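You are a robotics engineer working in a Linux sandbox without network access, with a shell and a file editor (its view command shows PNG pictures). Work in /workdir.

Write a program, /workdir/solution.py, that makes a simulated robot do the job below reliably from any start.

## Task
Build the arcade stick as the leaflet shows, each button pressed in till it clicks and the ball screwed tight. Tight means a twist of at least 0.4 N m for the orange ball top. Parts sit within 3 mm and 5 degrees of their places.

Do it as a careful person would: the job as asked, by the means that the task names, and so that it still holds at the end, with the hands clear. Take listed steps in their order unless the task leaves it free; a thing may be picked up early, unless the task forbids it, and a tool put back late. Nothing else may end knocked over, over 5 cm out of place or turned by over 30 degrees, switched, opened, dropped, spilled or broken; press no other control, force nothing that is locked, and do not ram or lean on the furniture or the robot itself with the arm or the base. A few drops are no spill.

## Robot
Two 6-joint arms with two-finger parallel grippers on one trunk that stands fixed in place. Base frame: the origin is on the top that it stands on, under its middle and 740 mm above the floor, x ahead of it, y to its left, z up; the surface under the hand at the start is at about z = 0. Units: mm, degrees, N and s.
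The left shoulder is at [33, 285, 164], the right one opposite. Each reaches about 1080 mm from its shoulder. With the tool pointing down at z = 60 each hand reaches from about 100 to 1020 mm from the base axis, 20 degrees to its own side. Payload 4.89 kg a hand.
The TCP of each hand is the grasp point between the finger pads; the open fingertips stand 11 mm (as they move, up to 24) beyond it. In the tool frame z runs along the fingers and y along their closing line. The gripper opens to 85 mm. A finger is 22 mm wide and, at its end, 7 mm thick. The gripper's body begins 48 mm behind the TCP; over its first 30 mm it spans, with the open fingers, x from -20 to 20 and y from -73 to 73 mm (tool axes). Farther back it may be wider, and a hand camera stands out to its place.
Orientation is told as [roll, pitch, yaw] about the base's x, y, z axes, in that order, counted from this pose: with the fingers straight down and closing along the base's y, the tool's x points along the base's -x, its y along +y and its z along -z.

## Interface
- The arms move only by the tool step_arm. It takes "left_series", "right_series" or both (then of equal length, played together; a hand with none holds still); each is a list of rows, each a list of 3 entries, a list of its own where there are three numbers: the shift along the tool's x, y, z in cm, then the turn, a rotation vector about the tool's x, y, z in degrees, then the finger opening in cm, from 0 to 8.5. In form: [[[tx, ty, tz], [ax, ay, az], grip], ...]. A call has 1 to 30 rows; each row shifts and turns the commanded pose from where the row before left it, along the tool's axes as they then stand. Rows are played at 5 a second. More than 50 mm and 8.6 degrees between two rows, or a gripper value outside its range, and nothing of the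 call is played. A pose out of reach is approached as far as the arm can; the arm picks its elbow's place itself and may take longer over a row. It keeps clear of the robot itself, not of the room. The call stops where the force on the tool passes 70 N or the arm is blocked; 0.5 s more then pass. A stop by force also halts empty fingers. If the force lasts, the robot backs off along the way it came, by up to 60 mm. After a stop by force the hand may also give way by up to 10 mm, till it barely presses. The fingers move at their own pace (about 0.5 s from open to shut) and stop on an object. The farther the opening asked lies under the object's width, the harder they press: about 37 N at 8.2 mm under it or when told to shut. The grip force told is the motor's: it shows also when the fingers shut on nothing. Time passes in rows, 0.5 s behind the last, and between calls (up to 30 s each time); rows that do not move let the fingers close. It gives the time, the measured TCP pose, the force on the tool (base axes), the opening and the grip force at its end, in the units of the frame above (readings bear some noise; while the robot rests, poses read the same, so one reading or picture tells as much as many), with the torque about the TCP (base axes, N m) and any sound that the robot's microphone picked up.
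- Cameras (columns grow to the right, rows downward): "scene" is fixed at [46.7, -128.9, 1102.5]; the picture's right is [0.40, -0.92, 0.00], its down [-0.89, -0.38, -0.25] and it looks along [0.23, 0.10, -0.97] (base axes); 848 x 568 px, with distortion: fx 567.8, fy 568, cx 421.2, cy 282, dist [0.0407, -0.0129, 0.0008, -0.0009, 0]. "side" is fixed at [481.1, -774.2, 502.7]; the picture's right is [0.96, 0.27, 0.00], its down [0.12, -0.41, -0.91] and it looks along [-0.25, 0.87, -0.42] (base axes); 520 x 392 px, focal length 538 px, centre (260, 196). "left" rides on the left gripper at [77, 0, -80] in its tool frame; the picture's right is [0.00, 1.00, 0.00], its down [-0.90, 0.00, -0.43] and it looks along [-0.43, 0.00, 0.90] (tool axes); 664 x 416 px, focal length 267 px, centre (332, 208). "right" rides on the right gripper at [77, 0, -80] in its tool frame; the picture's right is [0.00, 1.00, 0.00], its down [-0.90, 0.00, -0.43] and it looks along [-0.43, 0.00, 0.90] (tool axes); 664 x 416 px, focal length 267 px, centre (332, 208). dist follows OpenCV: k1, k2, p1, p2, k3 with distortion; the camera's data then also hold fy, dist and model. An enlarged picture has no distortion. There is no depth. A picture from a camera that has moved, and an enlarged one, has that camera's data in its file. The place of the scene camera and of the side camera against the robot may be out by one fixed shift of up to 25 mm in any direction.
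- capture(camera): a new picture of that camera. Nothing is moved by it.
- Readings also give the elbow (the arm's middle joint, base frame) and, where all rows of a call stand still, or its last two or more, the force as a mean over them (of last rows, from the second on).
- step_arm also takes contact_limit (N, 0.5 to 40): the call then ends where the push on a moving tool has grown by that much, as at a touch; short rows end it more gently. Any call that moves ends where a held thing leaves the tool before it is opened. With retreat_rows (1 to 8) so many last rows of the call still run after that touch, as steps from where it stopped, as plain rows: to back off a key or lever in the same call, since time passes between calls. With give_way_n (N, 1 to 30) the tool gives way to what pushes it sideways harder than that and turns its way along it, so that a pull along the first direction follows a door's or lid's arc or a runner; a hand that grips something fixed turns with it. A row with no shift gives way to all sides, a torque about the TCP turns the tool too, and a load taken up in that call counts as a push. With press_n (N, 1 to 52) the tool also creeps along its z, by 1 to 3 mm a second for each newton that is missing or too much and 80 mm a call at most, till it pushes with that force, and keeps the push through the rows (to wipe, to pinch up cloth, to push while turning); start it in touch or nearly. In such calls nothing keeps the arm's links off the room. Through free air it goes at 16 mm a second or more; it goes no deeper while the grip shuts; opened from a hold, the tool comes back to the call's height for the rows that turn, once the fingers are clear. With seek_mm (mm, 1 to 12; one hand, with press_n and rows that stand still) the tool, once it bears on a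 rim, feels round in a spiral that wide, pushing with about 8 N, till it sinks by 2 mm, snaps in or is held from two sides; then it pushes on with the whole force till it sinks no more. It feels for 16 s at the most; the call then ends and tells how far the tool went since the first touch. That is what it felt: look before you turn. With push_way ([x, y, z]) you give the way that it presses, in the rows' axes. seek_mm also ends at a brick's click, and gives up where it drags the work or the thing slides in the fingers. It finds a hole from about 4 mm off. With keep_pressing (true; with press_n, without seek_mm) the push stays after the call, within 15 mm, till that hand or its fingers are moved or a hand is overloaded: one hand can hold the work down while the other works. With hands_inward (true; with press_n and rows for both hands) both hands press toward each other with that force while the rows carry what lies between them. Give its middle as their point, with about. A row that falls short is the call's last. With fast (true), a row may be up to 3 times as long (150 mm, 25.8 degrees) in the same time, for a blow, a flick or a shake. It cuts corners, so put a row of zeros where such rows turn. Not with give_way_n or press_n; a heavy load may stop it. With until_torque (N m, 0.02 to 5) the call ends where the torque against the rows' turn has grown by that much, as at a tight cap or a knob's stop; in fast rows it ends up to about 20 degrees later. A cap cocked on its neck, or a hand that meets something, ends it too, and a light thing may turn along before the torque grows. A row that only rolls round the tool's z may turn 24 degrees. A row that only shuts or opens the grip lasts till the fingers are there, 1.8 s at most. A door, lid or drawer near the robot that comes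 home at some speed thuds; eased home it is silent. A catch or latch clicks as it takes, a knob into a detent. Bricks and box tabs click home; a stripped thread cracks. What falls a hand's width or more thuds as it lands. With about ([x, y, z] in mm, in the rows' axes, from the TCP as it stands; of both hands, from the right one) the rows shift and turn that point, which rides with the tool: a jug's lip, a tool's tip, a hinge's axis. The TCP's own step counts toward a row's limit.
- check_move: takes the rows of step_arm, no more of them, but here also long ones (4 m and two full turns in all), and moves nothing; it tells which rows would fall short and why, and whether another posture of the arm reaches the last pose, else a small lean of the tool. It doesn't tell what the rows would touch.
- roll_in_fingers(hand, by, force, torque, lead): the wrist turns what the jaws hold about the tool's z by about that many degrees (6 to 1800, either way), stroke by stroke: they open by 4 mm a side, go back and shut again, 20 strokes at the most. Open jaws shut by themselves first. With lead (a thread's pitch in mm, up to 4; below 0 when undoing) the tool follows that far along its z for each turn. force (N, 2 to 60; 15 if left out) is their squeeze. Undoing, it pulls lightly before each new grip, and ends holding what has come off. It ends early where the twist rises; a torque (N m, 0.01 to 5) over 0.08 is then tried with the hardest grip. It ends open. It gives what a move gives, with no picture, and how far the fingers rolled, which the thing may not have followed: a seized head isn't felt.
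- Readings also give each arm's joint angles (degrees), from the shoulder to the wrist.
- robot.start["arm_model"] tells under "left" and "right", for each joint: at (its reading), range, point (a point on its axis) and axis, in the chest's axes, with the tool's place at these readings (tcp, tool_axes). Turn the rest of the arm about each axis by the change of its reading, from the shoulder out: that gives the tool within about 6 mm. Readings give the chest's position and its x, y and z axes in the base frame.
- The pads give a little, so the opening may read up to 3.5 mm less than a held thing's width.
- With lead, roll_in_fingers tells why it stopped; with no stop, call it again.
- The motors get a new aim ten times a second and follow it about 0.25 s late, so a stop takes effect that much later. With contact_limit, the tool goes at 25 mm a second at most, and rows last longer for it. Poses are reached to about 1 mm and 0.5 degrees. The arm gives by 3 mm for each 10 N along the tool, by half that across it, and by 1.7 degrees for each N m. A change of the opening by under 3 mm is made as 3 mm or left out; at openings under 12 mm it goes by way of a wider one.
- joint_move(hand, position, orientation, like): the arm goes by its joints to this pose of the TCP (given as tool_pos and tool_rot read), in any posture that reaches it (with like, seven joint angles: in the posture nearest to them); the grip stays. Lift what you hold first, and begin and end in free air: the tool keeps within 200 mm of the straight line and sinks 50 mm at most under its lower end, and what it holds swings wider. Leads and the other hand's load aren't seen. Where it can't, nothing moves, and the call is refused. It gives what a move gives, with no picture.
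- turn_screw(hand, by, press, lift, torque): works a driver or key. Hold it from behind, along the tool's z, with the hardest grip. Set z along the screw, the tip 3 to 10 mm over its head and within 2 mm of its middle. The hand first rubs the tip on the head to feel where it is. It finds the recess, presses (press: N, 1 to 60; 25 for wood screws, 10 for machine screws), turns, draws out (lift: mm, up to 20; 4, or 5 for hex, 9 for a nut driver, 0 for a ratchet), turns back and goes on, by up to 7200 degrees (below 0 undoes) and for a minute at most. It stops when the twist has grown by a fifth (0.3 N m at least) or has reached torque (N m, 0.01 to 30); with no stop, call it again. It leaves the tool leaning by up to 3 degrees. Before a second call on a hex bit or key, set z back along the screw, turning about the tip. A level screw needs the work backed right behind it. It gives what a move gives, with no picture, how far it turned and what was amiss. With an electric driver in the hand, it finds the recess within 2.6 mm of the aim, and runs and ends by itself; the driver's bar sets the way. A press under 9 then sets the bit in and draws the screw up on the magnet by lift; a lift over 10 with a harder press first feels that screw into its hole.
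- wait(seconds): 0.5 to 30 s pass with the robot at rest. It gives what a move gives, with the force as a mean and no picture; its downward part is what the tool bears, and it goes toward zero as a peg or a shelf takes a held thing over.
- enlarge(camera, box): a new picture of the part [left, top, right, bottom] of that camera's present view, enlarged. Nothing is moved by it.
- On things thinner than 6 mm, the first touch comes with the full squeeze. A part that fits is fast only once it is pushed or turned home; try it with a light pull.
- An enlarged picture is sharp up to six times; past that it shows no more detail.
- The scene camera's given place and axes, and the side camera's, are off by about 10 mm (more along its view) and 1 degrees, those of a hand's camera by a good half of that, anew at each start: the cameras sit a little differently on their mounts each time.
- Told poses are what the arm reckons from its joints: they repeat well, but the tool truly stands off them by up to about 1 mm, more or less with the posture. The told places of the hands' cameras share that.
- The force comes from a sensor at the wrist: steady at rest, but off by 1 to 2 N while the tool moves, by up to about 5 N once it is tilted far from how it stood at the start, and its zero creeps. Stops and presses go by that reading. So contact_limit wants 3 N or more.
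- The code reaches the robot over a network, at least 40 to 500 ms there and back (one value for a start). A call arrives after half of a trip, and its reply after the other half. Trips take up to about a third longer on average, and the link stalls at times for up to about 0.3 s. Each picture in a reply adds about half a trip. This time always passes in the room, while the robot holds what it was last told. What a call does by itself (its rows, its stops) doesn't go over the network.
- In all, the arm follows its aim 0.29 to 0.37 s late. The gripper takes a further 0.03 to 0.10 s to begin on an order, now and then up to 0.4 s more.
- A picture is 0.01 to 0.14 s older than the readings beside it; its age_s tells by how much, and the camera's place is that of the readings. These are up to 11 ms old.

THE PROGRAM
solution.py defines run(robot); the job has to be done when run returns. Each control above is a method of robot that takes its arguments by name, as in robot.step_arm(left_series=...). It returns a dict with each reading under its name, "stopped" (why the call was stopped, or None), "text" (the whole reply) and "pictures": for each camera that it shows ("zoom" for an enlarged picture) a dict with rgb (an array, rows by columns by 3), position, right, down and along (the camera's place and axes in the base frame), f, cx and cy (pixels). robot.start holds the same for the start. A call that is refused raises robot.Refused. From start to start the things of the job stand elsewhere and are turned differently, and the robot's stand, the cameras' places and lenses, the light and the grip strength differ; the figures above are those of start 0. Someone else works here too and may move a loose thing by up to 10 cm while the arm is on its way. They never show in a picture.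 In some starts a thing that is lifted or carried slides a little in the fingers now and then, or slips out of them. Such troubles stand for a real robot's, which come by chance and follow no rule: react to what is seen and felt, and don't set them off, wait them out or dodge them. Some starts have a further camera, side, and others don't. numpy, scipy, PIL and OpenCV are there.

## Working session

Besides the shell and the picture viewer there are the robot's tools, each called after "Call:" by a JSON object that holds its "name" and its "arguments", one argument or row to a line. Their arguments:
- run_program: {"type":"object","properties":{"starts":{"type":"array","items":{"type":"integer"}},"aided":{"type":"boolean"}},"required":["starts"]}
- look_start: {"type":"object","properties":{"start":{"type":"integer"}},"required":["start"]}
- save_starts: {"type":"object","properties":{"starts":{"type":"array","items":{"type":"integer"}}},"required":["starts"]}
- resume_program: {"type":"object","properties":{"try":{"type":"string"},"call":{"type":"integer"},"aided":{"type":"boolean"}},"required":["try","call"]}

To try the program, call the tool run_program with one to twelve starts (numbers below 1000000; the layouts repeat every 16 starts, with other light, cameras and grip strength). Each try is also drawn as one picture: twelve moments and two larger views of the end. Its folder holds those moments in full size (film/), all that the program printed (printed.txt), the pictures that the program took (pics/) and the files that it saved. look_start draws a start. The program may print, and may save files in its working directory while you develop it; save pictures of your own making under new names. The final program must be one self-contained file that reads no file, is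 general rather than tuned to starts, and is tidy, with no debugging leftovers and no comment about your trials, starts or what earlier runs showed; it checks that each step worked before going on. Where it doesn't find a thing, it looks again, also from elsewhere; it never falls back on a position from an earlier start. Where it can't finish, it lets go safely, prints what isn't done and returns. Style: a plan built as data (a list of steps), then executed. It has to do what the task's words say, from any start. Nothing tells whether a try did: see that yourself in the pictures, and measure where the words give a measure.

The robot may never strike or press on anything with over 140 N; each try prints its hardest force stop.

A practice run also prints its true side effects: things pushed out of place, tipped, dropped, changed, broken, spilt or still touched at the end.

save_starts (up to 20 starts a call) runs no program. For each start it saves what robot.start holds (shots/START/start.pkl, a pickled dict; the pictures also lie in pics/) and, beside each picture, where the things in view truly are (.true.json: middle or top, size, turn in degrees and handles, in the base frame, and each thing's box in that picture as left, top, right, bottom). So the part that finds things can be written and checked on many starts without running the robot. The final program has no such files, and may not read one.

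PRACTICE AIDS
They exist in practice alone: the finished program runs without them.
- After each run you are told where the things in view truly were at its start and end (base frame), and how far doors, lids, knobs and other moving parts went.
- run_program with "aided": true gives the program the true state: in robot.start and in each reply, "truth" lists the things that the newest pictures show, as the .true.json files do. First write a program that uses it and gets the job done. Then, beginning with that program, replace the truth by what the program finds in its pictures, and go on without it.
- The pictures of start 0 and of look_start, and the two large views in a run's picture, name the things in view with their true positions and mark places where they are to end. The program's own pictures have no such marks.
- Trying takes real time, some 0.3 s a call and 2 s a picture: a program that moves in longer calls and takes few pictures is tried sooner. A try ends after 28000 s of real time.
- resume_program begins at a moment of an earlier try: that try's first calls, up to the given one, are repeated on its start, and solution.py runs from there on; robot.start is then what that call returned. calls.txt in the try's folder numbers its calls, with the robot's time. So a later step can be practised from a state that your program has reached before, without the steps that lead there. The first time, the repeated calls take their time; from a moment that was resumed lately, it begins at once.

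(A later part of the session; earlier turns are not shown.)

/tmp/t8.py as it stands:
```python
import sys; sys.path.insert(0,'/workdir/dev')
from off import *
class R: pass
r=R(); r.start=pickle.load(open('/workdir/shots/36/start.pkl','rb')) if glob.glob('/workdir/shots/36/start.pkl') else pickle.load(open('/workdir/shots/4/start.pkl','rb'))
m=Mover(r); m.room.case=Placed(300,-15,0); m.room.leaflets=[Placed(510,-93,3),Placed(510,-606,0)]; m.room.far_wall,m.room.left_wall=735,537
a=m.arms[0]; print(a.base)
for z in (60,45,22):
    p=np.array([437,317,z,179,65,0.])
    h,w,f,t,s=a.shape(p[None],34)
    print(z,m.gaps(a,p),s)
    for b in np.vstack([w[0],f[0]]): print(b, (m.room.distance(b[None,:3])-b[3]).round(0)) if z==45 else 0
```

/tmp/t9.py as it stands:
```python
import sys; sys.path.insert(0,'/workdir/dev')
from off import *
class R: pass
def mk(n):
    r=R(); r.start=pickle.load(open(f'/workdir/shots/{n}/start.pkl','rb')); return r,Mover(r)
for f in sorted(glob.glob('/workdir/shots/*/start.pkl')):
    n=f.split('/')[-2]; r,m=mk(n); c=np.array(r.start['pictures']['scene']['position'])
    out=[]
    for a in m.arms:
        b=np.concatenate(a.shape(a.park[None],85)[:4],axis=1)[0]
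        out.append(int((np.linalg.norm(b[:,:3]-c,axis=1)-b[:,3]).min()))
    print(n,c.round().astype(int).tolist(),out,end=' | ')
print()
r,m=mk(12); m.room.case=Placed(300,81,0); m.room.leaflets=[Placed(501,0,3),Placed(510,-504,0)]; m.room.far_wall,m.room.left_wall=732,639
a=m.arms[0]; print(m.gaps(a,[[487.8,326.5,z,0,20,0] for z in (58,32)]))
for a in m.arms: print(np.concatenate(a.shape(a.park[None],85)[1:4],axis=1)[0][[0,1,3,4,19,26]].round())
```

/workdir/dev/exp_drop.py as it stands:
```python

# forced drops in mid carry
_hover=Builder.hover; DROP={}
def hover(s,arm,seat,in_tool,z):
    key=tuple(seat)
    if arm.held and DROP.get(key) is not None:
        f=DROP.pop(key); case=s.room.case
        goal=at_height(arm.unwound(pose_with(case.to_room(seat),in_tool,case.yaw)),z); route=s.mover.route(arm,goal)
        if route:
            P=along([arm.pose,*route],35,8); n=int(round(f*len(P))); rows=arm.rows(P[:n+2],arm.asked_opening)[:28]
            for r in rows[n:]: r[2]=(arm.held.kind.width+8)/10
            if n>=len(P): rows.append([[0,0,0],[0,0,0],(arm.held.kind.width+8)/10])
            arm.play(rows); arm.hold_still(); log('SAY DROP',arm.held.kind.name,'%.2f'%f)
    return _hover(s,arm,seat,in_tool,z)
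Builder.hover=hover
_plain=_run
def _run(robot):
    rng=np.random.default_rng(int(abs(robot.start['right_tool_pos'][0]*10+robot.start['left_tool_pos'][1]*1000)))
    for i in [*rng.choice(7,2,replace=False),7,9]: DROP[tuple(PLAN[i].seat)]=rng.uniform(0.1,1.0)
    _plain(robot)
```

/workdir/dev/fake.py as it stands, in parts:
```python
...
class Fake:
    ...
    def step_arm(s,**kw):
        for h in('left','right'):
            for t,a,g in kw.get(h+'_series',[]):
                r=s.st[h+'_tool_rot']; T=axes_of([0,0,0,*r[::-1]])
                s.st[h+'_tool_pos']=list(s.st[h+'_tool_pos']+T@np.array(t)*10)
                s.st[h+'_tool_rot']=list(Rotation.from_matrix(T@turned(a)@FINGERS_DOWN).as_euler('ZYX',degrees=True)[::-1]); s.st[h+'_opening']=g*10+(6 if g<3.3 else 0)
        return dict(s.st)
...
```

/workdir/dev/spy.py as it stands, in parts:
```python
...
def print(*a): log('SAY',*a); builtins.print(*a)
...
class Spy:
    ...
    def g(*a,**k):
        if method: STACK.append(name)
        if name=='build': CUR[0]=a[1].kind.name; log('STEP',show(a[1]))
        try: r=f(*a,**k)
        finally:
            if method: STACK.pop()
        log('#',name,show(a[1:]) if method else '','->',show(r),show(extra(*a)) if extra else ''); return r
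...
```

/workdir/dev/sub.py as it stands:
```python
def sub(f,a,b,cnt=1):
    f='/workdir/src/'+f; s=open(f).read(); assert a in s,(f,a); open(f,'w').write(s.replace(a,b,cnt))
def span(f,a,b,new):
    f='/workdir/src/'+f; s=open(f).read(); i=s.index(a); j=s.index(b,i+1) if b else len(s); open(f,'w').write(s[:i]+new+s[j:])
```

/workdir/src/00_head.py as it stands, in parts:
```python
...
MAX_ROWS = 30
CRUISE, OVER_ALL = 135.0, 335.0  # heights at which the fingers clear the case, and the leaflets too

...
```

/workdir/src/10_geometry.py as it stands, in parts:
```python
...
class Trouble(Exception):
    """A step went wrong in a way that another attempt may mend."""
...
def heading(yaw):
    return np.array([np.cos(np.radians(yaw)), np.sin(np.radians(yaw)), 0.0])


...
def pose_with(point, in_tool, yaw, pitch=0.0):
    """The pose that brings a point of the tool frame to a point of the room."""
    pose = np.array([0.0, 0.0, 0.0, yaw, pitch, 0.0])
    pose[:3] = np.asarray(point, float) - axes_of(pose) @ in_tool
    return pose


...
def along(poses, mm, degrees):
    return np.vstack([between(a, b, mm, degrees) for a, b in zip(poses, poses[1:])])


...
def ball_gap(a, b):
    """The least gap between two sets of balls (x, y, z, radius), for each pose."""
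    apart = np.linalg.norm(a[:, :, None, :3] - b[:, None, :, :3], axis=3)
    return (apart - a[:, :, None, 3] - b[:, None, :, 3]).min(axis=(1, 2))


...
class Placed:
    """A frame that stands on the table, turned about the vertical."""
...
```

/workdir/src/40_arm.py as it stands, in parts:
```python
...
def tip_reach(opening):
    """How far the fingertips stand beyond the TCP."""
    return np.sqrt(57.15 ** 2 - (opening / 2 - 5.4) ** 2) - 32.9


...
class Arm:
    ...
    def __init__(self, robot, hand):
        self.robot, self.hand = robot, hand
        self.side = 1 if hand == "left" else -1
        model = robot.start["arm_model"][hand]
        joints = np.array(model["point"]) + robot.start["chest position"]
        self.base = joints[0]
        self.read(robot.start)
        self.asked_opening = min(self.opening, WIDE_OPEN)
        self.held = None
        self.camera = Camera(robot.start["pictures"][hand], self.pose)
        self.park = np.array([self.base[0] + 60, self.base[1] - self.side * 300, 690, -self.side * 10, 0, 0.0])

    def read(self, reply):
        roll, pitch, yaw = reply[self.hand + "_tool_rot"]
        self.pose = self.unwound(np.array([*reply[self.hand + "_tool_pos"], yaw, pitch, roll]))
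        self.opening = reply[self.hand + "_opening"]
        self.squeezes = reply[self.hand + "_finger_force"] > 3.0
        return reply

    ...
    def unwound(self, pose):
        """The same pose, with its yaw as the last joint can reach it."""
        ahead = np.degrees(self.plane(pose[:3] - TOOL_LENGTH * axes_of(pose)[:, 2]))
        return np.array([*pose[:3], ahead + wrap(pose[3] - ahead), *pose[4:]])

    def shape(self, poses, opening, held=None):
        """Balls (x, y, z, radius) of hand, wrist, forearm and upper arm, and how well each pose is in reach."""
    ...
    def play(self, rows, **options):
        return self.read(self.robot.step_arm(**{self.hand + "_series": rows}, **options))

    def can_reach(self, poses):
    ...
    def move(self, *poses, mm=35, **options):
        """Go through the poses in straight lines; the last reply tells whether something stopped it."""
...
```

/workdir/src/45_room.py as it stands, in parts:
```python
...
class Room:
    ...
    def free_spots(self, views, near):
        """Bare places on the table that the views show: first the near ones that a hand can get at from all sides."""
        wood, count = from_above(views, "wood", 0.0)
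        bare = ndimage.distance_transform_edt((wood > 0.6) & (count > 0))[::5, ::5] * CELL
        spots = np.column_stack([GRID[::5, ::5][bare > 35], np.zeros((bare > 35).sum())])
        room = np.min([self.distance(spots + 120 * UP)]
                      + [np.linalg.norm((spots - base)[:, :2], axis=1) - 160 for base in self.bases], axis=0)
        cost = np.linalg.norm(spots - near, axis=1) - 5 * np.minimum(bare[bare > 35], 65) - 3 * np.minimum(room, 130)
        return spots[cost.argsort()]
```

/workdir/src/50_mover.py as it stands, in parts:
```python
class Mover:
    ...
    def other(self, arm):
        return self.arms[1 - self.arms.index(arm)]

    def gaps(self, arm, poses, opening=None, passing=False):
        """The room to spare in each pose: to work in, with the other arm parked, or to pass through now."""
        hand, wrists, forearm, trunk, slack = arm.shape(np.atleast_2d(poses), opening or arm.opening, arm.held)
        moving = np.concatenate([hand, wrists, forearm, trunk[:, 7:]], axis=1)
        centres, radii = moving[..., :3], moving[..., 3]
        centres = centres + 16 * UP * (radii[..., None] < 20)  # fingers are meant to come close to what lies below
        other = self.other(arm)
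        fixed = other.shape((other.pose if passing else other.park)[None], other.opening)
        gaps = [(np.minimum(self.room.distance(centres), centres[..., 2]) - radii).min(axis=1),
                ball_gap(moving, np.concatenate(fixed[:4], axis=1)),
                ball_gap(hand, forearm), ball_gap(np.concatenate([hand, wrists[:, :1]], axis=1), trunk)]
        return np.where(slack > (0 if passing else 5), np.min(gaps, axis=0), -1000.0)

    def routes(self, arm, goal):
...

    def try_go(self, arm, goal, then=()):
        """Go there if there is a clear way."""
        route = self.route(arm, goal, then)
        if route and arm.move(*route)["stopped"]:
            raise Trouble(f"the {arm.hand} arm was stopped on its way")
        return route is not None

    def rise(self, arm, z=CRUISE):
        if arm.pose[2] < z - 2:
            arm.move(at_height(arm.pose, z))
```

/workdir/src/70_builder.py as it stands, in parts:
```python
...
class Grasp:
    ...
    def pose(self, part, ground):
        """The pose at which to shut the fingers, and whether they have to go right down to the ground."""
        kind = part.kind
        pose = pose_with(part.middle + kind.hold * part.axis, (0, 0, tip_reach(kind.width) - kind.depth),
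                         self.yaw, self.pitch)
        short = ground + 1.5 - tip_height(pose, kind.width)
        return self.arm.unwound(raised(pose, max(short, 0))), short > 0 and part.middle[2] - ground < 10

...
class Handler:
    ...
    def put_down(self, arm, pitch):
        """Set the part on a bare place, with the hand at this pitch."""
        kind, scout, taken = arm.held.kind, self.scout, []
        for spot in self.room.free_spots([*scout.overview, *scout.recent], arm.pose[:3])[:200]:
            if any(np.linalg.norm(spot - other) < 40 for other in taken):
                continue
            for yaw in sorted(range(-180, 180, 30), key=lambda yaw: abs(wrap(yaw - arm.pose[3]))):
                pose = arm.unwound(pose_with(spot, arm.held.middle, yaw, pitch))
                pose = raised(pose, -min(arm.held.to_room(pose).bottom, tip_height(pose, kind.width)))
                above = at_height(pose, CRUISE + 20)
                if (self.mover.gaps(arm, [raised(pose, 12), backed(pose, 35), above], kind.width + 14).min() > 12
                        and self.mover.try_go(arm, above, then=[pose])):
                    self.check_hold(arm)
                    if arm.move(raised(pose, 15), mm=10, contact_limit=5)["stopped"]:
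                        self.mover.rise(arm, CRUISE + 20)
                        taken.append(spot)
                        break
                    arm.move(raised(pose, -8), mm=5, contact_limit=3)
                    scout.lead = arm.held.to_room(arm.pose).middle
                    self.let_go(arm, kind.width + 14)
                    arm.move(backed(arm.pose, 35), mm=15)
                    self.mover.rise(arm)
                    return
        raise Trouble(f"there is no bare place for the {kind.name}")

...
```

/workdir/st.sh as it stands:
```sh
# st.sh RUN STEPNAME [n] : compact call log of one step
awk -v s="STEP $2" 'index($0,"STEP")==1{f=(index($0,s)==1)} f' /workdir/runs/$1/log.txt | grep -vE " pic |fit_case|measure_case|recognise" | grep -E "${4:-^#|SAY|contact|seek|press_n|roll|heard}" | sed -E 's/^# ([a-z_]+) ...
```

```bash
cd /workdir; cat > /tmp/e.py <<'EOF'
exec(open('dev/sub.py').read())
sub('00_head.py','''CRUISE, OVER_ALL =''','''SMALL_THINGS = 55.0  # the height of what lies about on the table
CRUISE, OVER_ALL =''')
sub('50_mover.py','''                ball_gap(moving, np''','''                (moving[..., 2] - radii)[:, hand.shape[1]:].min(axis=1) - SMALL_THINGS,
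                ball_gap(moving, np''')
sub('40_arm.py','''        return self.read(self.robot.step_arm(**{self.hand + "_series": rows}, **options))
''','''        reply = self.read(self.robot.step_arm(**{self.hand + "_series": rows}, **options))
        return {**reply, "stopped": reply["stopped"] or "leant on" in reply["text"]}
''')
sub('70_builder.py','''        kind = part.kind
        pose = pose_with(part.middle + kind.hold * part.axis, (0, 0, tip_reach(kind.width) - kind.depth),
                         self.yaw, self.pitch)
''','''        kind, across = part.kind, heading(self.yaw + 90)
        grip = part.middle + kind.hold * (part.axis - (part.axis @ across) * across)
        pose = pose_with(grip, (0, 0, tip_reach(kind.width) - kind.depth), self.yaw, self.pitch)
''')
sub('70_builder.py','''        kind, scout, taken = arm.held.kind, self.scout, []
        for spot in self.room.free_spots([*scout.overview, *scout.recent], arm.pose[:3])[:200]:
            if any(np.linalg.norm(spot - other) < 40 for other in taken):
                continue
''','''        kind, scout = arm.held.kind, self.scout
        for spot in self.room.free_spots([*scout.overview, *scout.recent], arm.pose[:3]):
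''')
sub('70_builder.py','''                        taken.append(spot)
''','')
sub('45_room.py','''        return spots[cost.argsort()]
''','''        spots = spots[cost.argsort()]
        while len(spots):
            yield spots[0]
            spots = spots[np.linalg.norm(spots - spots[0], axis=1) > 35]
''')
EOF
python3 /tmp/e.py; ./build.sh dev/spy.py dev/exp_drop.py; python3 /tmp/t8.py | grep -E "^(60|45|22) "; cat > /tmp/t10.py <<'EOF'
exec(open('/tmp/t9.py').read().split('for f in')[0])
r,m=mk(0); a=m.arms[0]
print(np.concatenate(a.shape(np.array([[300,-100,35,0,0,0.]]),85)[1:4],axis=1)[0].round())
EOF
python3 /tmp/t10.py | tail -19 | tr '\n' ' '
```

```text
60 [-15.09] [13.01]
45 [-30.09] [13.01]
22 [-53.09] [13.01]
 [ 290. -261.  277.   50.]  [  60. -420.    0.   75.]  [  60. -420.   55.   75.]  [  60. -420.  109.   75.]  [  60. -420.  164.   75.]  [  60. -420.  164.   68.]  [  19. -360.  164.   68.]  [ -22. -301.  164.   68.]  [ -22. -301.  164.   56.]  [ -18. -297.  224.   56.]  [ -13. -294.  285.   56.]  [  -8. -291.  345.   56.]  [  -4. -288.  406.   56.]  [   1. -285.  466.   56.]  [   6. -281.  527.   56.]  [  10. -278.  587.   56.]  [  10. -278.  587.   66.]  [  51. -338.  587.   66.]  [  93. -398.  587.   66.]] 
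```

Call:
{"name": "run_program", "arguments": {
  "starts": [33,36,57,37,38,39,40,42,43,44],
  "aided": true
}}

```text
start 33: the program ran to its end; ended at 1486 s after 880 calls; force stops 0; side effects: none; picture: runs/037_start33/film.png
truly, at the start (base frame, mm): lever sleeve middle [178.0, -98.0, 15.0], turned -130.0 degrees; dust washer middle [320.0, 263.0, 23.0], turned -83.0 degrees; small white button middle [363.0, 175.0, 15.0], turned 71.0 degrees; orange ball top middle [438.0, 77.0, 17.0], turned -98.0 degrees; red arcade button middle [157.0, 67.0, 15.0], turned -2.0 degrees; red arcade button middle [203.0, -190.0, 15.0], turned -99.0 degrees; yellow arcade button middle [391.0, -250.0, 15.0], turned -174.0 degrees; yellow arcade button middle [178.0, -342.0, 15.0], turned -36.0 degrees; blue arcade button middle [61.0, -171.0, 15.0], turned -75.0 degrees; blue arcade button middle [273.0, -211.0, 15.0], turned 29.0 degrees; arcade stick leaflet middle [591.0, -57.0, 133.0], turned -87.0 degrees; brass nut middle [375.0, -390.0, 6.0], turned -90.0 degrees; brass nut middle [375.0, -445.0, 6.0], turned -90.0 degrees; peg board middle [320.0, 263.0, 13.0], turned -83.0 degrees; key switch middle [292.0, -365.0, 13.0], turned -90.0 degrees; key switch middle [292.0, -405.0, 13.0], turned -90.0 degrees
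truly, at the end (base frame, mm): lever sleeve middle [294.0, 67.0, 67.0], turned -149.0 degrees; dust washer middle [294.0, 67.0, 53.0], turned -81.0 degrees; small white button middle [350.0, 21.0, 45.0], turned 130.0 degrees; orange ball top middle [294.0, 67.0, 98.0], turned -139.0 degrees; red arcade button middle [302.0, -27.0, 45.0], turned 12.0 degrees; red arcade button middle [259.0, -28.0, 45.0], turned -11.0 degrees; yellow arcade button middle [310.0, -68.0, 45.0], turned -71.0 degrees; yellow arcade button middle [267.0, -69.0, 45.0], turned 81.0 degrees; blue arcade button middle [268.0, -110.0, 45.0], turned -79.0 degrees; blue arcade button middle [311.0, -109.0, 45.0], turned 35.0 degrees; arcade stick case middle [299.0, -15.0, 46.0], turned -89.0 degrees; peg board middle [320.0, 263.0, 13.0], turned -83.0 degrees; arcade stick leaflet middle [595.0, -57.0, 133.0], turned -88.0 degrees
red button: the red button is no longer where it was
red button: the red button slipped out of the fingers
red button: the fingers met something beside the red button
yellow button: the yellow button slipped out of the fingers
sleeve: the sleeve slipped out of the fingers
ball top: the ball top slipped out of the fingers
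ball top: the fingers met something beside the ball top
The arcade stick is built.

start 36: the program ran to its end; ended at 1603 s after 1138 calls; force stops 0; side effects: none; picture: runs/037_start36/film.png
truly, at the start (base frame, mm): lever sleeve middle [413.0, 165.0, 15.0], turned 143.0 degrees; dust washer middle [273.0, 199.0, 23.0], turned -102.0 degrees; small white button middle [144.0, 10.0, 15.0], turned -6.0 degrees; orange ball top middle [368.0, 286.0, 17.0], turned -51.0 degrees; red arcade button middle [130.0, -139.0, 15.0], turned 175.0 degrees; red arcade button middle [359.0, -279.0, 15.0], turned -154.0 degrees; yellow arcade button middle [437.0, -15.0, 15.0], turned -161.0 degrees; yellow arcade button middle [373.0, -341.0, 15.0], turned 82.0 degrees; blue arcade button middle [353.0, -222.0, 15.0], turned -82.0 degrees; blue arcade button middle [47.0, -126.0, 15.0], turned -30.0 degrees; keypad leaflet middle [604.0, -610.0, 133.0], turned -90.0 degrees; arcade stick leaflet middle [605.0, -89.0, 133.0], turned -88.0 degrees; peg board middle [273.0, 199.0, 13.0], turned -102.0 degrees; brass nut middle [375.0, -390.0, 6.0], turned -90.0 degrees; brass nut middle [375.0, -445.0, 6.0], turned -90.0 degrees; arcade stick case middle [300.0, -15.0, 46.0], turned -90.0 degrees
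truly, at the end (base frame, mm): lever sleeve middle [295.0, 66.0, 67.0], turned 61.0 degrees; dust washer middle [295.0, 66.0, 53.0], turned -88.0 degrees; small white button middle [351.0, 21.0, 45.0], turned 62.0 degrees; orange ball top middle [294.0, 66.0, 98.0], turned 4.0 degrees; red arcade button middle [302.0, -28.0, 45.0], turned 173.0 degrees; red arcade button middle [259.0, -28.0, 45.0], turned -151.0 degrees; yellow arcade button middle [310.0, -69.0, 45.0], turned -117.0 degrees; yellow arcade button middle [267.0, -69.0, 45.0], turned -94.0 degrees; blue arcade button middle [311.0, -110.0, 45.0], turned -78.0 degrees; blue arcade button middle [268.0, -110.0, 45.0], turned -33.0 degrees; arcade stick case middle [299.0, -16.0, 46.0], turned -90.0 degrees; peg board middle [273.0, 199.0, 13.0], turned -102.0 degrees; arcade stick leaflet middle [605.0, -89.0, 133.0], turned -88.0 degrees
yellow button: the yellow button slipped out of the fingers
yellow button: the yellow button did not go in
white button: the white button slipped out of the fingers
sleeve: the sleeve slipped out of the fingers
sleeve: the sleeve did not come with the fingers
sleeve: the sleeve did not go in
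ball top: the ball top slipped out of the fingers
ball top: the ball top did not go in
The arcade stick is built.

start 57: the program ran to its end; ended at 1354 s after 932 calls; force stops 0; side effects: none; picture: runs/037_start57/film.png
truly, at the start (base frame, mm): lever sleeve middle [176.0, 192.0, 15.0], turned 138.0 degrees; dust washer middle [302.0, 264.0, 23.0], turned -62.0 degrees; small white button middle [375.0, 158.0, 15.0], turned 76.0 degrees; orange ball top middle [448.0, 238.0, 17.0], turned -108.0 degrees; red arcade button middle [165.0, -176.0, 15.0], turned 117.0 degrees; red arcade button middle [440.0, 103.0, 15.0], turned 174.0 degrees; yellow arcade button middle [251.0, -218.0, 15.0], turned -34.0 degrees; yellow arcade button middle [98.0, -250.0, 15.0], turned -153.0 degrees; blue arcade button middle [332.0, -208.0, 15.0], turned 54.0 degrees; blue arcade button middle [91.0, -29.0, 15.0], turned 103.0 degrees; arcade stick leaflet middle [576.0, -8.0, 133.0], turned -90.0 degrees; brass nut middle [375.0, -390.0, 6.0], turned -90.0 degrees; brass nut middle [375.0, -445.0, 6.0], turned -90.0 degrees; keypad leaflet middle [604.0, -610.0, 133.0], turned -90.0 degrees; key switch middle [292.0, -365.0, 13.0], turned -90.0 degrees; key switch middle [292.0, -405.0, 13.0], turned -90.0 degrees
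truly, at the end (base frame, mm): lever sleeve middle [294.0, 67.0, 67.0], turned 121.0 degrees; dust washer middle [294.0, 67.0, 53.0], turned -92.0 degrees; small white button middle [350.0, 22.0, 45.0], turned 2.0 degrees; orange ball top middle [294.0, 67.0, 98.0], turned 54.0 degrees; red arcade button middle [302.0, -27.0, 45.0], turned 119.0 degrees; red arcade button middle [259.0, -27.0, 45.0], turned 58.0 degrees; yellow arcade button middle [310.0, -68.0, 45.0], turned -32.0 degrees; yellow arcade button middle [267.0, -68.0, 45.0], turned -140.0 degrees; blue arcade button middle [311.0, -109.0, 45.0], turned 103.0 degrees; blue arcade button middle [268.0, -109.0, 45.0], turned 139.0 degrees; arcade stick case middle [299.0, -15.0, 46.0], turned -89.0 degrees; arcade stick leaflet middle [577.0, -8.0, 133.0], turned -90.0 degrees; peg board middle [302.0, 264.0, 13.0], turned -62.0 degrees
red button: the red button slipped out of the fingers
blue button: the blue button slipped out of the fingers
sleeve: the sleeve slipped out of the fingers
ball top: the ball top slipped out of the fingers
The arcade stick is built.

start 37: the program ran to its end; ended at 313 s after 184 calls; force stops 0; side effects: none; picture: runs/037_start37/film.png
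truly, at the start (base frame, mm): lever sleeve middle [433.0, 278.0, 15.0], turned -158.0 degrees; dust washer middle [240.0, 211.0, 23.0], turned -106.0 degrees; small white button middle [272.0, 328.0, 15.0], turned 44.0 degrees; orange ball top middle [172.0, 299.0, 17.0], turned 36.0 degrees; red arcade button middle [229.0, -307.0, 15.0], turned -27.0 degrees; red arcade button middle [315.0, -282.0, 15.0], turned -14.0 degrees; yellow arcade button middle [139.0, -82.0, 15.0], turned -23.0 degrees; yellow arcade button middle [453.0, -70.0, 15.0], turned -115.0 degrees; blue arcade button middle [101.0, -262.0, 15.0], turned 57.0 degrees; blue arcade button middle [445.0, -161.0, 15.0], turned -59.0 degrees; arcade stick leaflet middle [593.0, 72.0, 133.0], turned -90.0 degrees; keypad leaflet middle [604.0, -610.0, 133.0], turned -90.0 degrees; brass nut middle [375.0, -390.0, 6.0], turned -90.0 degrees; brass nut middle [375.0, -445.0, 6.0], turned -90.0 degrees; key switch middle [292.0, -365.0, 13.0], turned -90.0 degrees; key switch middle [292.0, -405.0, 13.0], turned -90.0 degrees
truly, at the end (base frame, mm): lever sleeve middle [433.0, 278.0, 15.0], turned -158.0 degrees; dust washer middle [240.0, 211.0, 23.0], turned -106.0 degrees; small white button middle [272.0, 328.0, 15.0], turned 44.0 degrees; orange ball top middle [172.0, 299.0, 17.0], turned 36.0 degrees; red arcade button middle [198.0, -495.0, 16.0], turned 170.0 degrees; red arcade button middle [303.0, -27.0, 45.0], turned 61.0 degrees; yellow arcade button middle [139.0, -82.0, 15.0], turned -23.0 degrees; yellow arcade button middle [453.0, -70.0, 15.0], turned -115.0 degrees; blue arcade button middle [101.0, -262.0, 15.0], turned 57.0 degrees; blue arcade button middle [445.0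, -161.0, 15.0], turned -59.0 degrees; keypad base middle [245.0, -610.0, 16.0], turned -90.0 degrees; key switch middle [248.0, -445.0, 13.0], turned -90.0 degrees; key switch middle [292.0, -445.0, 13.0], turned -90.0 degrees; key switch middle [248.0, -405.0, 13.0], turned -90.0 degrees; circuit board middle [337.0, -610.0, 24.0], turned -90.0 degrees; switch holder middle [270.0, -405.0, 6.0], turned -90.0 degrees
red button: the red button is no longer where it was
red button: the red button slipped out of the fingers
red button: the right arm has no clear way
red button: the right arm has no clear way
red button: the right arm has no clear way
red button: the right arm has no clear way
red button: the right arm has no clear way
red button: the right arm has no clear way
red button: the right arm has no clear way
Stopped: gave up on the red button. Not done: red button, yellow button, yellow button, blue button, blue button, white button, sleeve, washer, ball top.

start 38: the program ran to its end; ended at 1050 s after 778 calls; force stops 0; side effects: none; picture: runs/037_start38/film.png
truly, at the start (base frame, mm): lever sleeve middle [102.0, 38.0, 15.0], turned -81.0 degrees; dust washer middle [175.0, 210.0, 23.0], turned -87.0 degrees; small white button middle [75.0, -140.0, 15.0], turned 128.0 degrees; orange ball top middle [314.0, 298.0, 17.0], turned -129.0 degrees; red arcade button middle [194.0, -304.0, 15.0], turned 123.0 degrees; red arcade button middle [370.0, -291.0, 15.0], turned -122.0 degrees; yellow arcade button middle [388.0, -106.0, 15.0], turned -87.0 degrees; yellow arcade button middle [414.0, 0.0, 15.0], turned -139.0 degrees; blue arcade button middle [398.0, -177.0, 15.0], turned 38.0 degrees; blue arcade button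 middle [261.0, -226.0, 15.0], turned 64.0 degrees; keypad leaflet middle [554.0, -610.0, 133.0], turned -90.0 degrees; arcade stick leaflet middle [563.0, -23.0, 133.0], turned -89.0 degrees; arcade stick case middle [250.0, -15.0, 46.0], turned -90.0 degrees; switch plate middle [363.0, -610.0, 17.0], turned -90.0 degrees; board rest middle [325.0, -610.0, 7.0], turned -90.0 degrees; circuit board middle [287.0, -610.0, 24.0], turned -90.0 degrees
truly, at the end (base frame, mm): lever sleeve middle [246.0, 68.0, 67.0], turned 149.0 degrees; dust washer middle [246.0, 67.0, 53.0], turned -69.0 degrees; small white button middle [301.0, 21.0, 45.0], turned 123.0 degrees; orange ball top middle [69.0, 4.0, 17.0], turned -109.0 degrees; red arcade button middle [209.0, -27.0, 45.0], turned -101.0 degrees; red arcade button middle [252.0, -27.0, 45.0], turned -126.0 degrees; yellow arcade button middle [217.0, -68.0, 45.0], turned -80.0 degrees; yellow arcade button middle [260.0, -68.0, 45.0], turned -140.0 degrees; blue arcade button middle [259.0, -109.0, 45.0], turned 34.0 degrees; blue arcade button middle [216.0, -109.0, 45.0], turned 62.0 degrees; arcade stick case middle [249.0, -15.0, 46.0], turned -90.0 degrees; peg board middle [175.0, 210.0, 13.0], turned -87.0 degrees; key switch middle [198.0, -365.0, 13.0], turned -90.0 degrees; key switch middle [242.0, -365.0, 13.0], turned -90.0 degrees
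red button: the red button is no longer where it was
red button: the red button slipped out of the fingers
yellow button: the yellow button slipped out of the fingers
sleeve: the sleeve slipped out of the fingers
ball top: the ball top slipped out of the fingers
ball top: the ball top is out of reach
ball top: the left arm has no clear way
ball top: the left arm has no clear way
ball top: the left arm has no clear way
ball top: the left arm has no clear way
ball top: the left arm has no clear way
ball top: the left arm has no clear way
Stopped: gave up on the ball top. Not done: ball top.

start 39: the program ran to its end; ended at 1236 s after 899 calls; force stops 0; side effects: none; picture: runs/037_start39/film.png
truly, at the start (base frame, mm): lever sleeve middle [328.0, 300.0, 15.0], turned -94.0 degrees; dust washer middle [190.0, 191.0, 23.0], turned -86.0 degrees; small white button middle [366.0, 209.0, 15.0], turned 177.0 degrees; orange ball top middle [158.0, 50.0, 17.0], turned 30.0 degrees; red arcade button middle [442.0, -167.0, 15.0], turned 25.0 degrees; red arcade button middle [397.0, -306.0, 15.0], turned 90.0 degrees; yellow arcade button middle [297.0, -295.0, 15.0], turned -130.0 degrees; yellow arcade button middle [436.0, -52.0, 15.0], turned 98.0 degrees; blue arcade button middle [288.0, -220.0, 15.0], turned -4.0 degrees; blue arcade button middle [351.0, -231.0, 15.0], turned -51.0 degrees; arcade stick leaflet middle [599.0, -45.0, 133.0], turned -94.0 degrees; keypad leaflet middle [604.0, -610.0, 133.0], turned -90.0 degrees; brass nut middle [375.0, -390.0, 6.0], turned -90.0 degrees; brass nut middle [375.0, -445.0, 6.0], turned -90.0 degrees; switch plate middle [413.0, -610.0, 17.0], turned -90.0 degrees; arcade stick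 case middle [300.0, -15.0, 46.0], turned -90.0 degrees
truly, at the end (base frame, mm): lever sleeve middle [294.0, 67.0, 67.0], turned -119.0 degrees; dust washer middle [293.0, 67.0, 53.0], turned -84.0 degrees; small white button middle [351.0, 21.0, 45.0], turned 175.0 degrees; orange ball top middle [294.0, 67.0, 98.0], turned 16.0 degrees; red arcade button middle [302.0, -27.0, 45.0], turned 28.0 degrees; red arcade button middle [259.0, -27.0, 45.0], turned 79.0 degrees; yellow arcade button middle [310.0, -68.0, 45.0], turned -147.0 degrees; yellow arcade button middle [267.0, -68.0, 45.0], turned -16.0 degrees; blue arcade button middle [311.0, -109.0, 45.0], turned -4.0 degrees; blue arcade button middle [268.0, -109.0, 45.0], turned -41.0 degrees; arcade stick case middle [299.0, -15.0, 46.0], turned -90.0 degrees; peg board middle [190.0, 191.0, 13.0], turned -86.0 degrees; arcade stick leaflet middle [599.0, -45.0, 133.0], turned -94.0 degrees
yellow button: the yellow button slipped out of the fingers
yellow button: the yellow button slipped out of the fingers
yellow button: the yellow button slipped out of the fingers
sleeve: the sleeve slipped out of the fingers
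ball top: the ball top slipped out of the fingers
The arcade stick is built.

start 40: the program ran to its end; ended at 957 s after 696 calls; force stops 0; side effects: none; picture: runs/037_start40/film.png
truly, at the start (base frame, mm): lever sleeve middle [425.0, 146.0, 15.0], turned -99.0 degrees; dust washer middle [378.0, 260.0, 23.0], turned -85.0 degrees; small white button middle [470.0, 118.0, 15.0], turned 162.0 degrees; orange ball top middle [438.0, 63.0, 17.0], turned -170.0 degrees; red arcade button middle [122.0, -190.0, 15.0], turned -37.0 degrees; red arcade button middle [135.0, 13.0, 15.0], turned -45.0 degrees; yellow arcade button middle [263.0, -211.0, 15.0], turned -89.0 degrees; yellow arcade button middle [446.0, -7.0, 15.0], turned -76.0 degrees; blue arcade button middle [96.0, -64.0, 15.0], turned -114.0 degrees; blue arcade button middle [215.0, -290.0, 15.0], turned -21.0 degrees; arcade stick leaflet middle [606.0, -50.0, 133.0], turned -89.0 degrees; keypad leaflet middle [604.0, -610.0, 133.0], turned -90.0 degrees; peg board middle [378.0, 260.0, 13.0], turned -85.0 degrees; brass nut middle [375.0, -390.0, 6.0], turned -90.0 degrees; brass nut middle [375.0, -445.0, 6.0], turned -90.0 degrees; arcade stick case middle [300.0, -15.0, 46.0], turned -90.0 degrees
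truly, at the end (base frame, mm): lever sleeve middle [295.0, 67.0, 67.0], turned 60.0 degrees; dust washer middle [296.0, 67.0, 53.0], turned -83.0 degrees; small white button middle [351.0, 22.0, 45.0], turned 29.0 degrees; orange ball top middle [295.0, 67.0, 98.0], turned 154.0 degrees; red arcade button middle [260.0, -27.0, 45.0], turned -33.0 degrees; red arcade button middle [303.0, -27.0, 45.0], turned 101.0 degrees; yellow arcade button middle [268.0, -68.0, 45.0], turned -129.0 degrees; yellow arcade button middle [311.0, -68.0, 45.0], turned -78.0 degrees; blue arcade button middle [268.0, -109.0, 45.0], turned 156.0 degrees; blue arcade button middle [311.0, -109.0, 45.0], turned -21.0 degrees; arcade stick case middle [300.0, -15.0, 46.0], turned -90.0 degrees; peg board middle [378.0, 260.0, 13.0], turned -85.0 degrees; arcade stick leaflet middle [606.0, -50.0, 133.0], turned -89.0 degrees
yellow button: the yellow button slipped out of the fingers
white button: the white button slipped out of the fingers
sleeve: the sleeve slipped out of the fingers
sleeve: the fingers met something beside the sleeve
ball top: the ball top slipped out of the fingers
The arcade stick is built.

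start 42: the program ran to its end; ended at 1125 s after 928 calls; force stops 0; side effects: none; picture: runs/037_start42/film.png
truly, at the start (base frame, mm): lever sleeve middle [151.0, 94.0, 15.0], turned -21.0 degrees; dust washer middle [310.0, 235.0, 23.0], turned -90.0 degrees; small white button middle [308.0, 335.0, 15.0], turned 104.0 degrees; orange ball top middle [200.0, 162.0, 17.0], turned 26.0 degrees; red arcade button middle [293.0, -285.0, 15.0], turned -132.0 degrees; red arcade button middle [159.0, -15.0, 15.0], turned -64.0 degrees; yellow arcade button middle [98.0, -238.0, 15.0], turned -65.0 degrees; yellow arcade button middle [544.0, -227.0, 15.0], turned 84.0 degrees; blue arcade button middle [281.0, -199.0, 15.0], turned 103.0 degrees; blue arcade button middle [362.0, -262.0, 15.0], turned -41.0 degrees; arcade stick leaflet middle [522.0, 43.0, 133.0], turned -89.0 degrees; keypad leaflet middle [604.0, -610.0, 133.0], turned -90.0 degrees; brass nut middle [375.0, -390.0, 6.0], turned -90.0 degrees; brass nut middle [375.0, -445.0, 6.0], turned -90.0 degrees; key switch middle [292.0, -365.0, 13.0], turned -90.0 degrees; key switch middle [292.0, -405.0, 13.0], turned -90.0 degrees
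truly, at the end (base frame, mm): lever sleeve middle [296.0, 67.0, 67.0], turned 0.0 degrees; dust washer middle [296.0, 67.0, 53.0], turned -45.0 degrees; small white button middle [352.0, 21.0, 45.0], turned 124.0 degrees; orange ball top middle [38.0, 330.0, 16.0], turned -70.0 degrees; red arcade button middle [260.0, -27.0, 45.0], turned -130.0 degrees; red arcade button middle [303.0, -27.0, 45.0], turned -108.0 degrees; yellow arcade button middle [268.0, -68.0, 45.0], turned 125.0 degrees; yellow arcade button middle [311.0, -68.0, 45.0], turned 34.0 degrees; blue arcade button middle [311.0, -109.0, 45.0], turned 169.0 degrees; blue arcade button middle [268.0, -109.0, 45.0], turned 113.0 degrees; peg board middle [311.0, 236.0, 13.0], turned -90.0 degrees; arcade stick case middle [300.0, -15.0, 46.0], turned -90.0 degrees
yellow button: the yellow button slipped out of the fingers
blue button: the blue button slipped out of the fingers
sleeve: the sleeve slipped out of the fingers
ball top: the ball top slipped out of the fingers
ball top: the ball top is out of reach
ball top: the ball top is out of reach
ball top: the ball top is out of reach
ball top: the ball top is out of reach
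ball top: the ball top is out of reach
ball top: the ball top is out of reach
ball top: the ball top is out of reach
Stopped: gave up on the ball top. Not done: ball top.

start 43: the program ran to its end; ended at 1402 s after 813 calls; force stops 0; side effects: none; picture: runs/037_start43/film.png
truly, at the start (base frame, mm): lever sleeve middle [202.0, 166.0, 15.0], turned 47.0 degrees; dust washer middle [391.0, 266.0, 23.0], turned -104.0 degrees; small white button middle [277.0, 167.0, 15.0], turned 93.0 degrees; orange ball top middle [462.0, 165.0, 17.0], turned 106.0 degrees; red arcade button middle [279.0, -232.0, 15.0], turned -104.0 degrees; red arcade button middle [155.0, -138.0, 15.0], turned -170.0 degrees; yellow arcade button middle [352.0, -219.0, 15.0], turned -128.0 degrees; yellow arcade button middle [189.0, -224.0, 15.0], turned -29.0 degrees; blue arcade button middle [427.0, -193.0, 15.0], turned 19.0 degrees; blue arcade button middle [403.0, -317.0, 15.0], turned -163.0 degrees; arcade stick leaflet middle [602.0, 16.0, 133.0], turned -92.0 degrees; keypad leaflet middle [604.0, -610.0, 133.0], turned -90.0 degrees; peg board middle [391.0, 266.0, 13.0], turned -104.0 degrees; arcade stick case middle [300.0, -15.0, 46.0], turned -90.0 degrees; brass nut middle [375.0, -390.0, 6.0], turned -90.0 degrees; brass nut middle [375.0, -445.0, 6.0], turned -90.0 degrees
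truly, at the end (base frame, mm): lever sleeve middle [294.0, 67.0, 67.0], turned -90.0 degrees; dust washer middle [294.0, 66.0, 53.0], turned -87.0 degrees; small white button middle [351.0, 21.0, 45.0], turned 170.0 degrees; orange ball top middle [295.0, 67.0, 98.0], turned -9.0 degrees; red arcade button middle [259.0, -27.0, 45.0], turned -101.0 degrees; red arcade button middle [302.0, -27.0, 45.0], turned -168.0 degrees; yellow arcade button middle [310.0, -68.0, 45.0], turned -79.0 degrees; yellow arcade button middle [268.0, -68.0, 45.0], turned -34.0 degrees; blue arcade button middle [311.0, -109.0, 45.0], turned 18.0 degrees; blue arcade button middle [268.0, -109.0, 45.0], turned -167.0 degrees; arcade stick case middle [299.0, -15.0, 46.0], turned -90.0 degrees; peg board middle [391.0, 266.0, 13.0], turned -104.0 degrees; arcade stick leaflet middle [602.0, 16.0, 133.0], turned -92.0 degrees
yellow button: the yellow button slipped out of the fingers
yellow button: the yellow button slipped out of the fingers
sleeve: the sleeve slipped out of the fingers
ball top: the ball top slipped out of the fingers
The arcade stick is built.

start 44: the program ran to its end; ended at 1586 s after 828 calls; force stops 0; side effects: none; picture: runs/037_start44/film.png
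truly, at the start (base frame, mm): lever sleeve middle [429.0, 183.0, 15.0], turned 86.0 degrees; dust washer middle [325.0, 316.0, 23.0], turned -94.0 degrees; small white button middle [161.0, 260.0, 15.0], turned 24.0 degrees; orange ball top middle [295.0, 437.0, 17.0], turned 65.0 degrees; red arcade button middle [7.0, -103.0, 15.0], turned -6.0 degrees; red arcade button middle [297.0, -193.0, 15.0], turned 77.0 degrees; yellow arcade button middle [248.0, -111.0, 15.0], turned 143.0 degrees; yellow arcade button middle [445.0, -15.0, 15.0], turned -22.0 degrees; blue arcade button middle [116.0, -184.0, 15.0], turned -154.0 degrees; blue arcade button middle [427.0, 123.0, 15.0], turned 27.0 degrees; arcade stick leaflet middle [595.0, 5.0, 133.0], turned -88.0 degrees; keypad leaflet middle [604.0, -510.0, 133.0], turned -90.0 degrees; peg board middle [325.0, 316.0, 13.0], turned -94.0 degrees; arcade stick case middle [300.0, 85.0, 46.0], turned -90.0 degrees; brass nut middle [375.0, -290.0, 6.0], turned -90.0 degrees; brass nut middle [375.0, -345.0, 6.0], turned -90.0 degrees
truly, at the end (base frame, mm): lever sleeve middle [297.0, 169.0, 67.0], turned 92.0 degrees; dust washer middle [297.0, 169.0, 53.0], turned -93.0 degrees; small white button middle [352.0, 123.0, 45.0], turned 57.0 degrees; orange ball top middle [296.0, 169.0, 98.0], turned 46.0 degrees; red arcade button middle [260.0, 75.0, 45.0], turned -64.0 degrees; red arcade button middle [303.0, 75.0, 45.0], turned 79.0 degrees; yellow arcade button middle [267.0, 34.0, 45.0], turned -169.0 degrees; yellow arcade button middle [310.0, 34.0, 45.0], turned -22.0 degrees; blue arcade button middle [267.0, -7.0, 45.0], turned -147.0 degrees; blue arcade button middle [310.0, -7.0, 45.0],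 turned 35.0 degrees; arcade stick case middle [300.0, 87.0, 46.0], turned -90.0 degrees; peg board middle [325.0, 316.0, 13.0], turned -94.0 degrees; arcade stick leaflet middle [595.0, 5.0, 133.0], turned -88.0 degrees
blue button: the blue button slipped out of the fingers
white button: the white button slipped out of the fingers
sleeve: the sleeve slipped out of the fingers
ball top: the ball top slipped out of the fingers
ball top: the ball top did not go in
The arcade stick is built.
```

```bash
cd /workdir; for r in 037_start37 037_start38; do n=$(grep -n "no clear way" runs/$r/log.txt | head -1 | cut -d: -f1); sed -n "$((n-14)),$((n+4))p" runs/$r/log.txt | grep -v " pic " | sed -E 's/ F \[.*op ([0-9.]+).*/ op \1/' | cut -c1-260; grep learn_room runs/$r/log.txt; echo; done; grep -c leant runs/037*/log.txt | tr '\n' ' '
```

```text
  170 r step 8 t 254.6 [292.2, -149.7, 287.6] [0.0, 9.9, -0.1] op 84.9
  173 r step 15 t 259.7 [381.1, -391.6, 347.3] [-0.2, 10.1, -89.8] op 84.9
# survey  -> None 
  176 r step 19 t 266.1 [257.7, -495.4, 195.6] [0.1, 0.0, 179.9] op 84.9
  180 r step 30 t 277.5 [181.2, -539.8, 330.4] [0.2, -0.1, 21.2] op 84.9
  181 r step 9 t 280.3 [166.8, -548.7, 195.8] [0.1, -0.2, 59.9] op 84.9
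# recognise  -> <red button [ 197.3 -495.    15.4] ax[-59 -80   9] fit0.93> 
# inspect red button [ 197.4 -495.7   18. ] -> <red button [ 197.3 -495.    15.4] ax[-59 -80   9] fit0.93> 
SAY red button: the right arm has no clear way
SAY red button: the right arm has no clear way
SAY red button: the right arm has no clear way
SAY red button: the right arm has no clear way
SAY red button: the right arm has no clear way
# learn_room  -> None <498.0 72.0 0.00> <510.0 -606.0 0.00> 735.00 537.00

SAY ball top: the ball top is out of reach
  765 l step 20 t 989.1 [261.8, 7.6, 276.0] [0.3, 0.0, 105.3] op 85.3
  769 l step 30 t 996.6 [348.6, 40.9, 350.1] [0.2, -0.2, -124.4] op 85.3
  770 l step 8 t 999.0 [348.0, 66.9, 355.4] [0.1, 0.2, -179.9] op 85.3
# fit_case  -> <249.1 -14.7 -0.70> 0.99 
# measure_case left  -> None 
# at_seat ball top(-4.0, 82.0, 97.0) -> None 
  774 l step 14 t 1005.1 [98.0, 6.0, 136.7] [-0.1, 0.0, 179.7] op 85.3
SAY ball top: the left arm has no clear way
  777 l step 1 t 1018.1 [97.6, 6.2, 155.2] [0.0, -0.1, 179.7] op 85.3
SAY ball top: the left arm has no clear way
SAY ball top: the left arm has no clear way
SAY ball top: the left arm has no clear way
# learn_room  -> None <468.0 -24.0 0.00> <459.0 -609.0 0.00> 684.00 535.00

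runs/037_start33/log.txt:0 runs/037_start36/log.txt:0 runs/037_start37/log.txt:0 runs/037_start38/log.txt:1 runs/037_start39/log.txt:0 runs/037_start40/log.txt:0 runs/037_start42/log.txt:0 runs/037_start43/log.txt:0 runs/037_start44/log.txt:0 runs/037_start57/log.txt:0 
```

Call:
{"name": "save_starts", "arguments": {
  "starts": [37,38]
}}

```text
shots/37: start.pkl, pics/000_scene.true.json, pics/000_right.true.json, pics/000_left.true.json, pics/000_side.true.json
shots/38: start.pkl, pics/000_scene.true.json, pics/000_right.true.json, pics/000_left.true.json, pics/000_side.true.json
```

```bash
cd /workdir; cat > /tmp/t11.py <<'EOF'
exec(open('/tmp/t9.py').read().split('for f in')[0])
def dbg(n,case,leaf,walls,i,pose):
    r,m=mk(n); m.room.case=Placed(*case); m.room.leaflets=[Placed(*l) for l in leaf]; m.room.far_wall,m.room.left_wall=walls
    a=m.arms[i]; o=m.other(a); o.pose=o.park; a.pose=a.unwound(np.array(pose,float)); print(a.base,a.pose,a.park,m.gaps(a,[a.pose,a.park],passing=True),a.shape(a.pose[None],85)[4])
    res=[]
    for rt in m.routes(a,a.park):
        P=along([a.pose,*rt],15,6); g=m.gaps(a,P,passing=True); res.append((g.min(),P[g.argmin()],a.shape(P[g.argmin()][None],85)[4],rt[1]))
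    for x in sorted(res,key=lambda x:-x[0])[:3]: print(x)
    return m,a
dbg(37,(300,-15,0),[(498,72,0),(510,-606,0)],(735,537),0,[166.8,-548.7,195.8,59.9,-.2,.1])
dbg(38,(249,-15,0),[(468,-24,0),(459,-609,0)],(684,535),1,[97.6,6.2,155.2,179.7,0,0])
EOF
python3 /tmp/t11.py
```

```text
[  59.9 -419.9  163.9] [ 166.8 -548.7  195.8   59.9   -0.2    0.1] [ 119.9 -119.9  690.    10.     0.     0. ] [18.6 52.9] [13.49]
(np.float64(-1.031036440123259), array([ 212.42, -519.09,  246.3 ,   56.93,   -0.18,    0.09]), array([35.31]), array([ 550.  , -300.  ,  620.  ,   34.95,    0.  ,    0.  ]))
(np.float64(-2.657888157702544), array([ 220.02, -514.16,  235.27,   56.43,   -0.17,    0.09]), array([39.13]), array([ 550.  , -300.  ,  480.  ,   34.95,    0.  ,    0.  ]))
(np.float64(-5.51168716725941), array([ 211.52, -509.43,  262.78,   55.96,   -0.17,    0.08]), array([29.39]), array([ 450.  , -300.  ,  620.  ,   34.95,    0.  ,    0.  ]))
[ 60.  420.  163.9] [  97.6    6.2  155.2 -180.3    0.     0. ] [120. 120. 690. -10.   0.   0.] [ 4.99 40.08] [59.71]
(np.float64(2.4401852674286033), array([  97.6,    6.2,  160. , -180.3,    0. ,    0. ]), array([59.71]), array([ 250.  , -100.  ,  340.  ,  -95.15,    0.  ,    0.  ]))
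(np.float64(2.4401852674286033), array([  97.6,    6.2,  160. , -180.3,    0. ,    0. ]), array([59.71]), array([ 350.  , -100.  ,  340.  ,  -95.15,    0.  ,    0.  ]))
(np.float64(2.4401852674286033), array([  97.6,    6.2,  160. , -180.3,    0. ,    0. ]), array([59.71]), array([ 350.  , -200.  ,  340.  ,  -95.15,    0.  ,    0.  ]))
```

```bash
cd /workdir; cat > /tmp/e.py <<'EOF'
exec(open('dev/sub.py').read())
span('50_mover.py','    def try_go','    def rise','''    def try_go(self, arm, goal, then=()):
        """Go there if there is a clear way; out of a tight place, first go back the way the arm came."""
        route = self.route(arm, goal, then)
        while not route and arm.trail and not self.route(arm, arm.park):
            self.follow(arm, arm.trail.pop()[::-1])
            route = self.route(arm, goal, then)
        if route:
            arm.trail.append([arm.pose, *route])
            self.follow(arm, route)
        return route is not None

    @staticmethod
    def follow(arm, route):
        if arm.move(*route)["stopped"]:
            raise Trouble(f"the {arm.hand} arm was stopped on its way")

''')
sub('40_arm.py','        self.held = None\n','        self.held, self.trail = None, deque(maxlen=3)\n')
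EOF
python3 /tmp/e.py; ./build.sh dev/spy.py dev/exp_drop.py; grep leant runs/037_start38/log.txt | cut -c1-300; ./st.sh 037_start44 ball 30 | cut -c1-140; grep -B4 "no longer" runs/037_start{33,37,38}/log.txt | grep -v "pic\|step" | cut -c1-200
```

```text
  778 l step 3 t 1050.2 [97.7, -5.4, 204.3] [-0.6, -0.2, 179.8] F [0.1, 0.3, -1.0] Tz 0.0 op 85.3 0.0 the left forearm leant on something, up to 95 N hardest press of base, trunk or arm so far: 88 N stopped in row 3 (left hand): the arm was blocked (forearm on something outside); the commanded pose 
find_flat <ball top [294.5 436.5  15.5] ax[  0   0 100] fit1.00> 
inspect <ball top [294.5 436.5  15.5] ax[  0   0 100] fit1.00> 
  623 r step 3 cl=8 [301.2,425.3,62.8] [0.2,14.8,-59.8] F [0.3,0.3,1.6] op 48.7 0.2
approach <right yaw-60 p15 turn0> 
  626 r step 4 cl=5 [297.1,432.7,27.8] [0.2,14.7,-59.8] F [0.5,0.0,1.4] op 48.7 0.1
pick <right yaw-60 p15 turn0> <ball top [ 0.7  0.  13.2] ax[ 26   0 -97] fit1.00>
check_hold <ball top [ 0.7  0.  13.2] ax[ 26   0 -97] fit0.88>
  632 r step 12 cl=5 [389.9,431.1,43.3] [-0.3,14.8,-89.7] F [1.1,-0.6,1.5] op 34.4 22.6
  633 r step 5 cl=3 [390.0,431.4,28.0] [0.3,14.8,-90.0] F [0.6,-0.1,1.6] op 34.4 23.0 LIMIT
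put_down 
find_flat <ball top [390.2 435.8  15.8] ax[  0   0 100] fit1.00> 
inspect <ball top [390.2 435.8  15.8] ax[  0   0 100] fit1.00> 
  664 l step 3 cl=8 [390.0,435.8,64.7] [-0.2,0.1,0.2] F [0.1,-0.2,0.8] op 49.3 0.1
approach <left yaw0 p0 turn0> 
  667 l step 4 cl=5 [390.1,435.6,29.8] [0.2,-0.2,-0.2] F [0.7,0.4,0.6] op 49.3 0.0
pick <left yaw0 p0 turn0> <ball top [ 0.4  0.  14.1] ax[   0   -1 -100] fit0.99>
  671 l step 8 [318.3,226.6,153.8] [0.3,-0.4,-0.6] F [1.0,0.4,0.0] op 42.8 0.0 heard: thud
SAY DROP ball top 0.56
SAY ball top: the ball top slipped out of the fingers
at_seat 
survey 
find_flat <ball top [309.9 247.2  17.5] ax[39 85 36] fit0.87> 
inspect <ball top [309.9 247.2  17.5] ax[39 85 36] fit0.87> 
  725 l step 3 cl=8 [328.8,287.7,38.8] [-0.1,64.8,65.2] F [0.2,-0.6,0.4] op 49.3 0.2
approach <left yaw65 p65 turn-69> 
  728 l step 4 cl=5 [315.7,259.0,23.3] [1.1,65.1,66.3] F [0.1,-0.4,-0.5] op 49.3 0.0
pick <left yaw65 p65 turn-69> <ball top [-0.3  0.  13. ] ax[  -7    0 -100] fit0.95>
check_hold <ball top [-0.3 -0.5 14.1] ax[  -7    0 -100] fit0.99>
  735 l step 1 cl=8 [298.0,168.3,132.3] [0.3,-0.1,-0.5] F [0.6,0.5,0.5] op 34.4 22.5
check_hold <ball top [-0.3 -0.5 14.2] ax[  -7    0 -100] fit0.97>
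runs/037_start33/log.txt-# approach <red button [ 203.2 -190.2   15. ] ax[  0   0 100] fit0.99> -> <right yaw45 p0 turn0> 
runs/037_start33/log.txt:SAY red button: the red button is no longer where it was
--
runs/037_start37/log.txt-# approach <red button [ 315.1 -282.3   15.6] ax[  0   0 100] fit0.98> -> <right yaw0 p0 turn0> 
runs/037_start37/log.txt:SAY red button: the red button is no longer where it was
--
runs/037_start38/log.txt-# approach <red button [ 194.3 -304.3   15.8] ax[  0   0 100] fit0.99> -> <left yaw-15 p0 turn0> 
runs/037_start38/log.txt:SAY red button: the red button is no longer where it was
```

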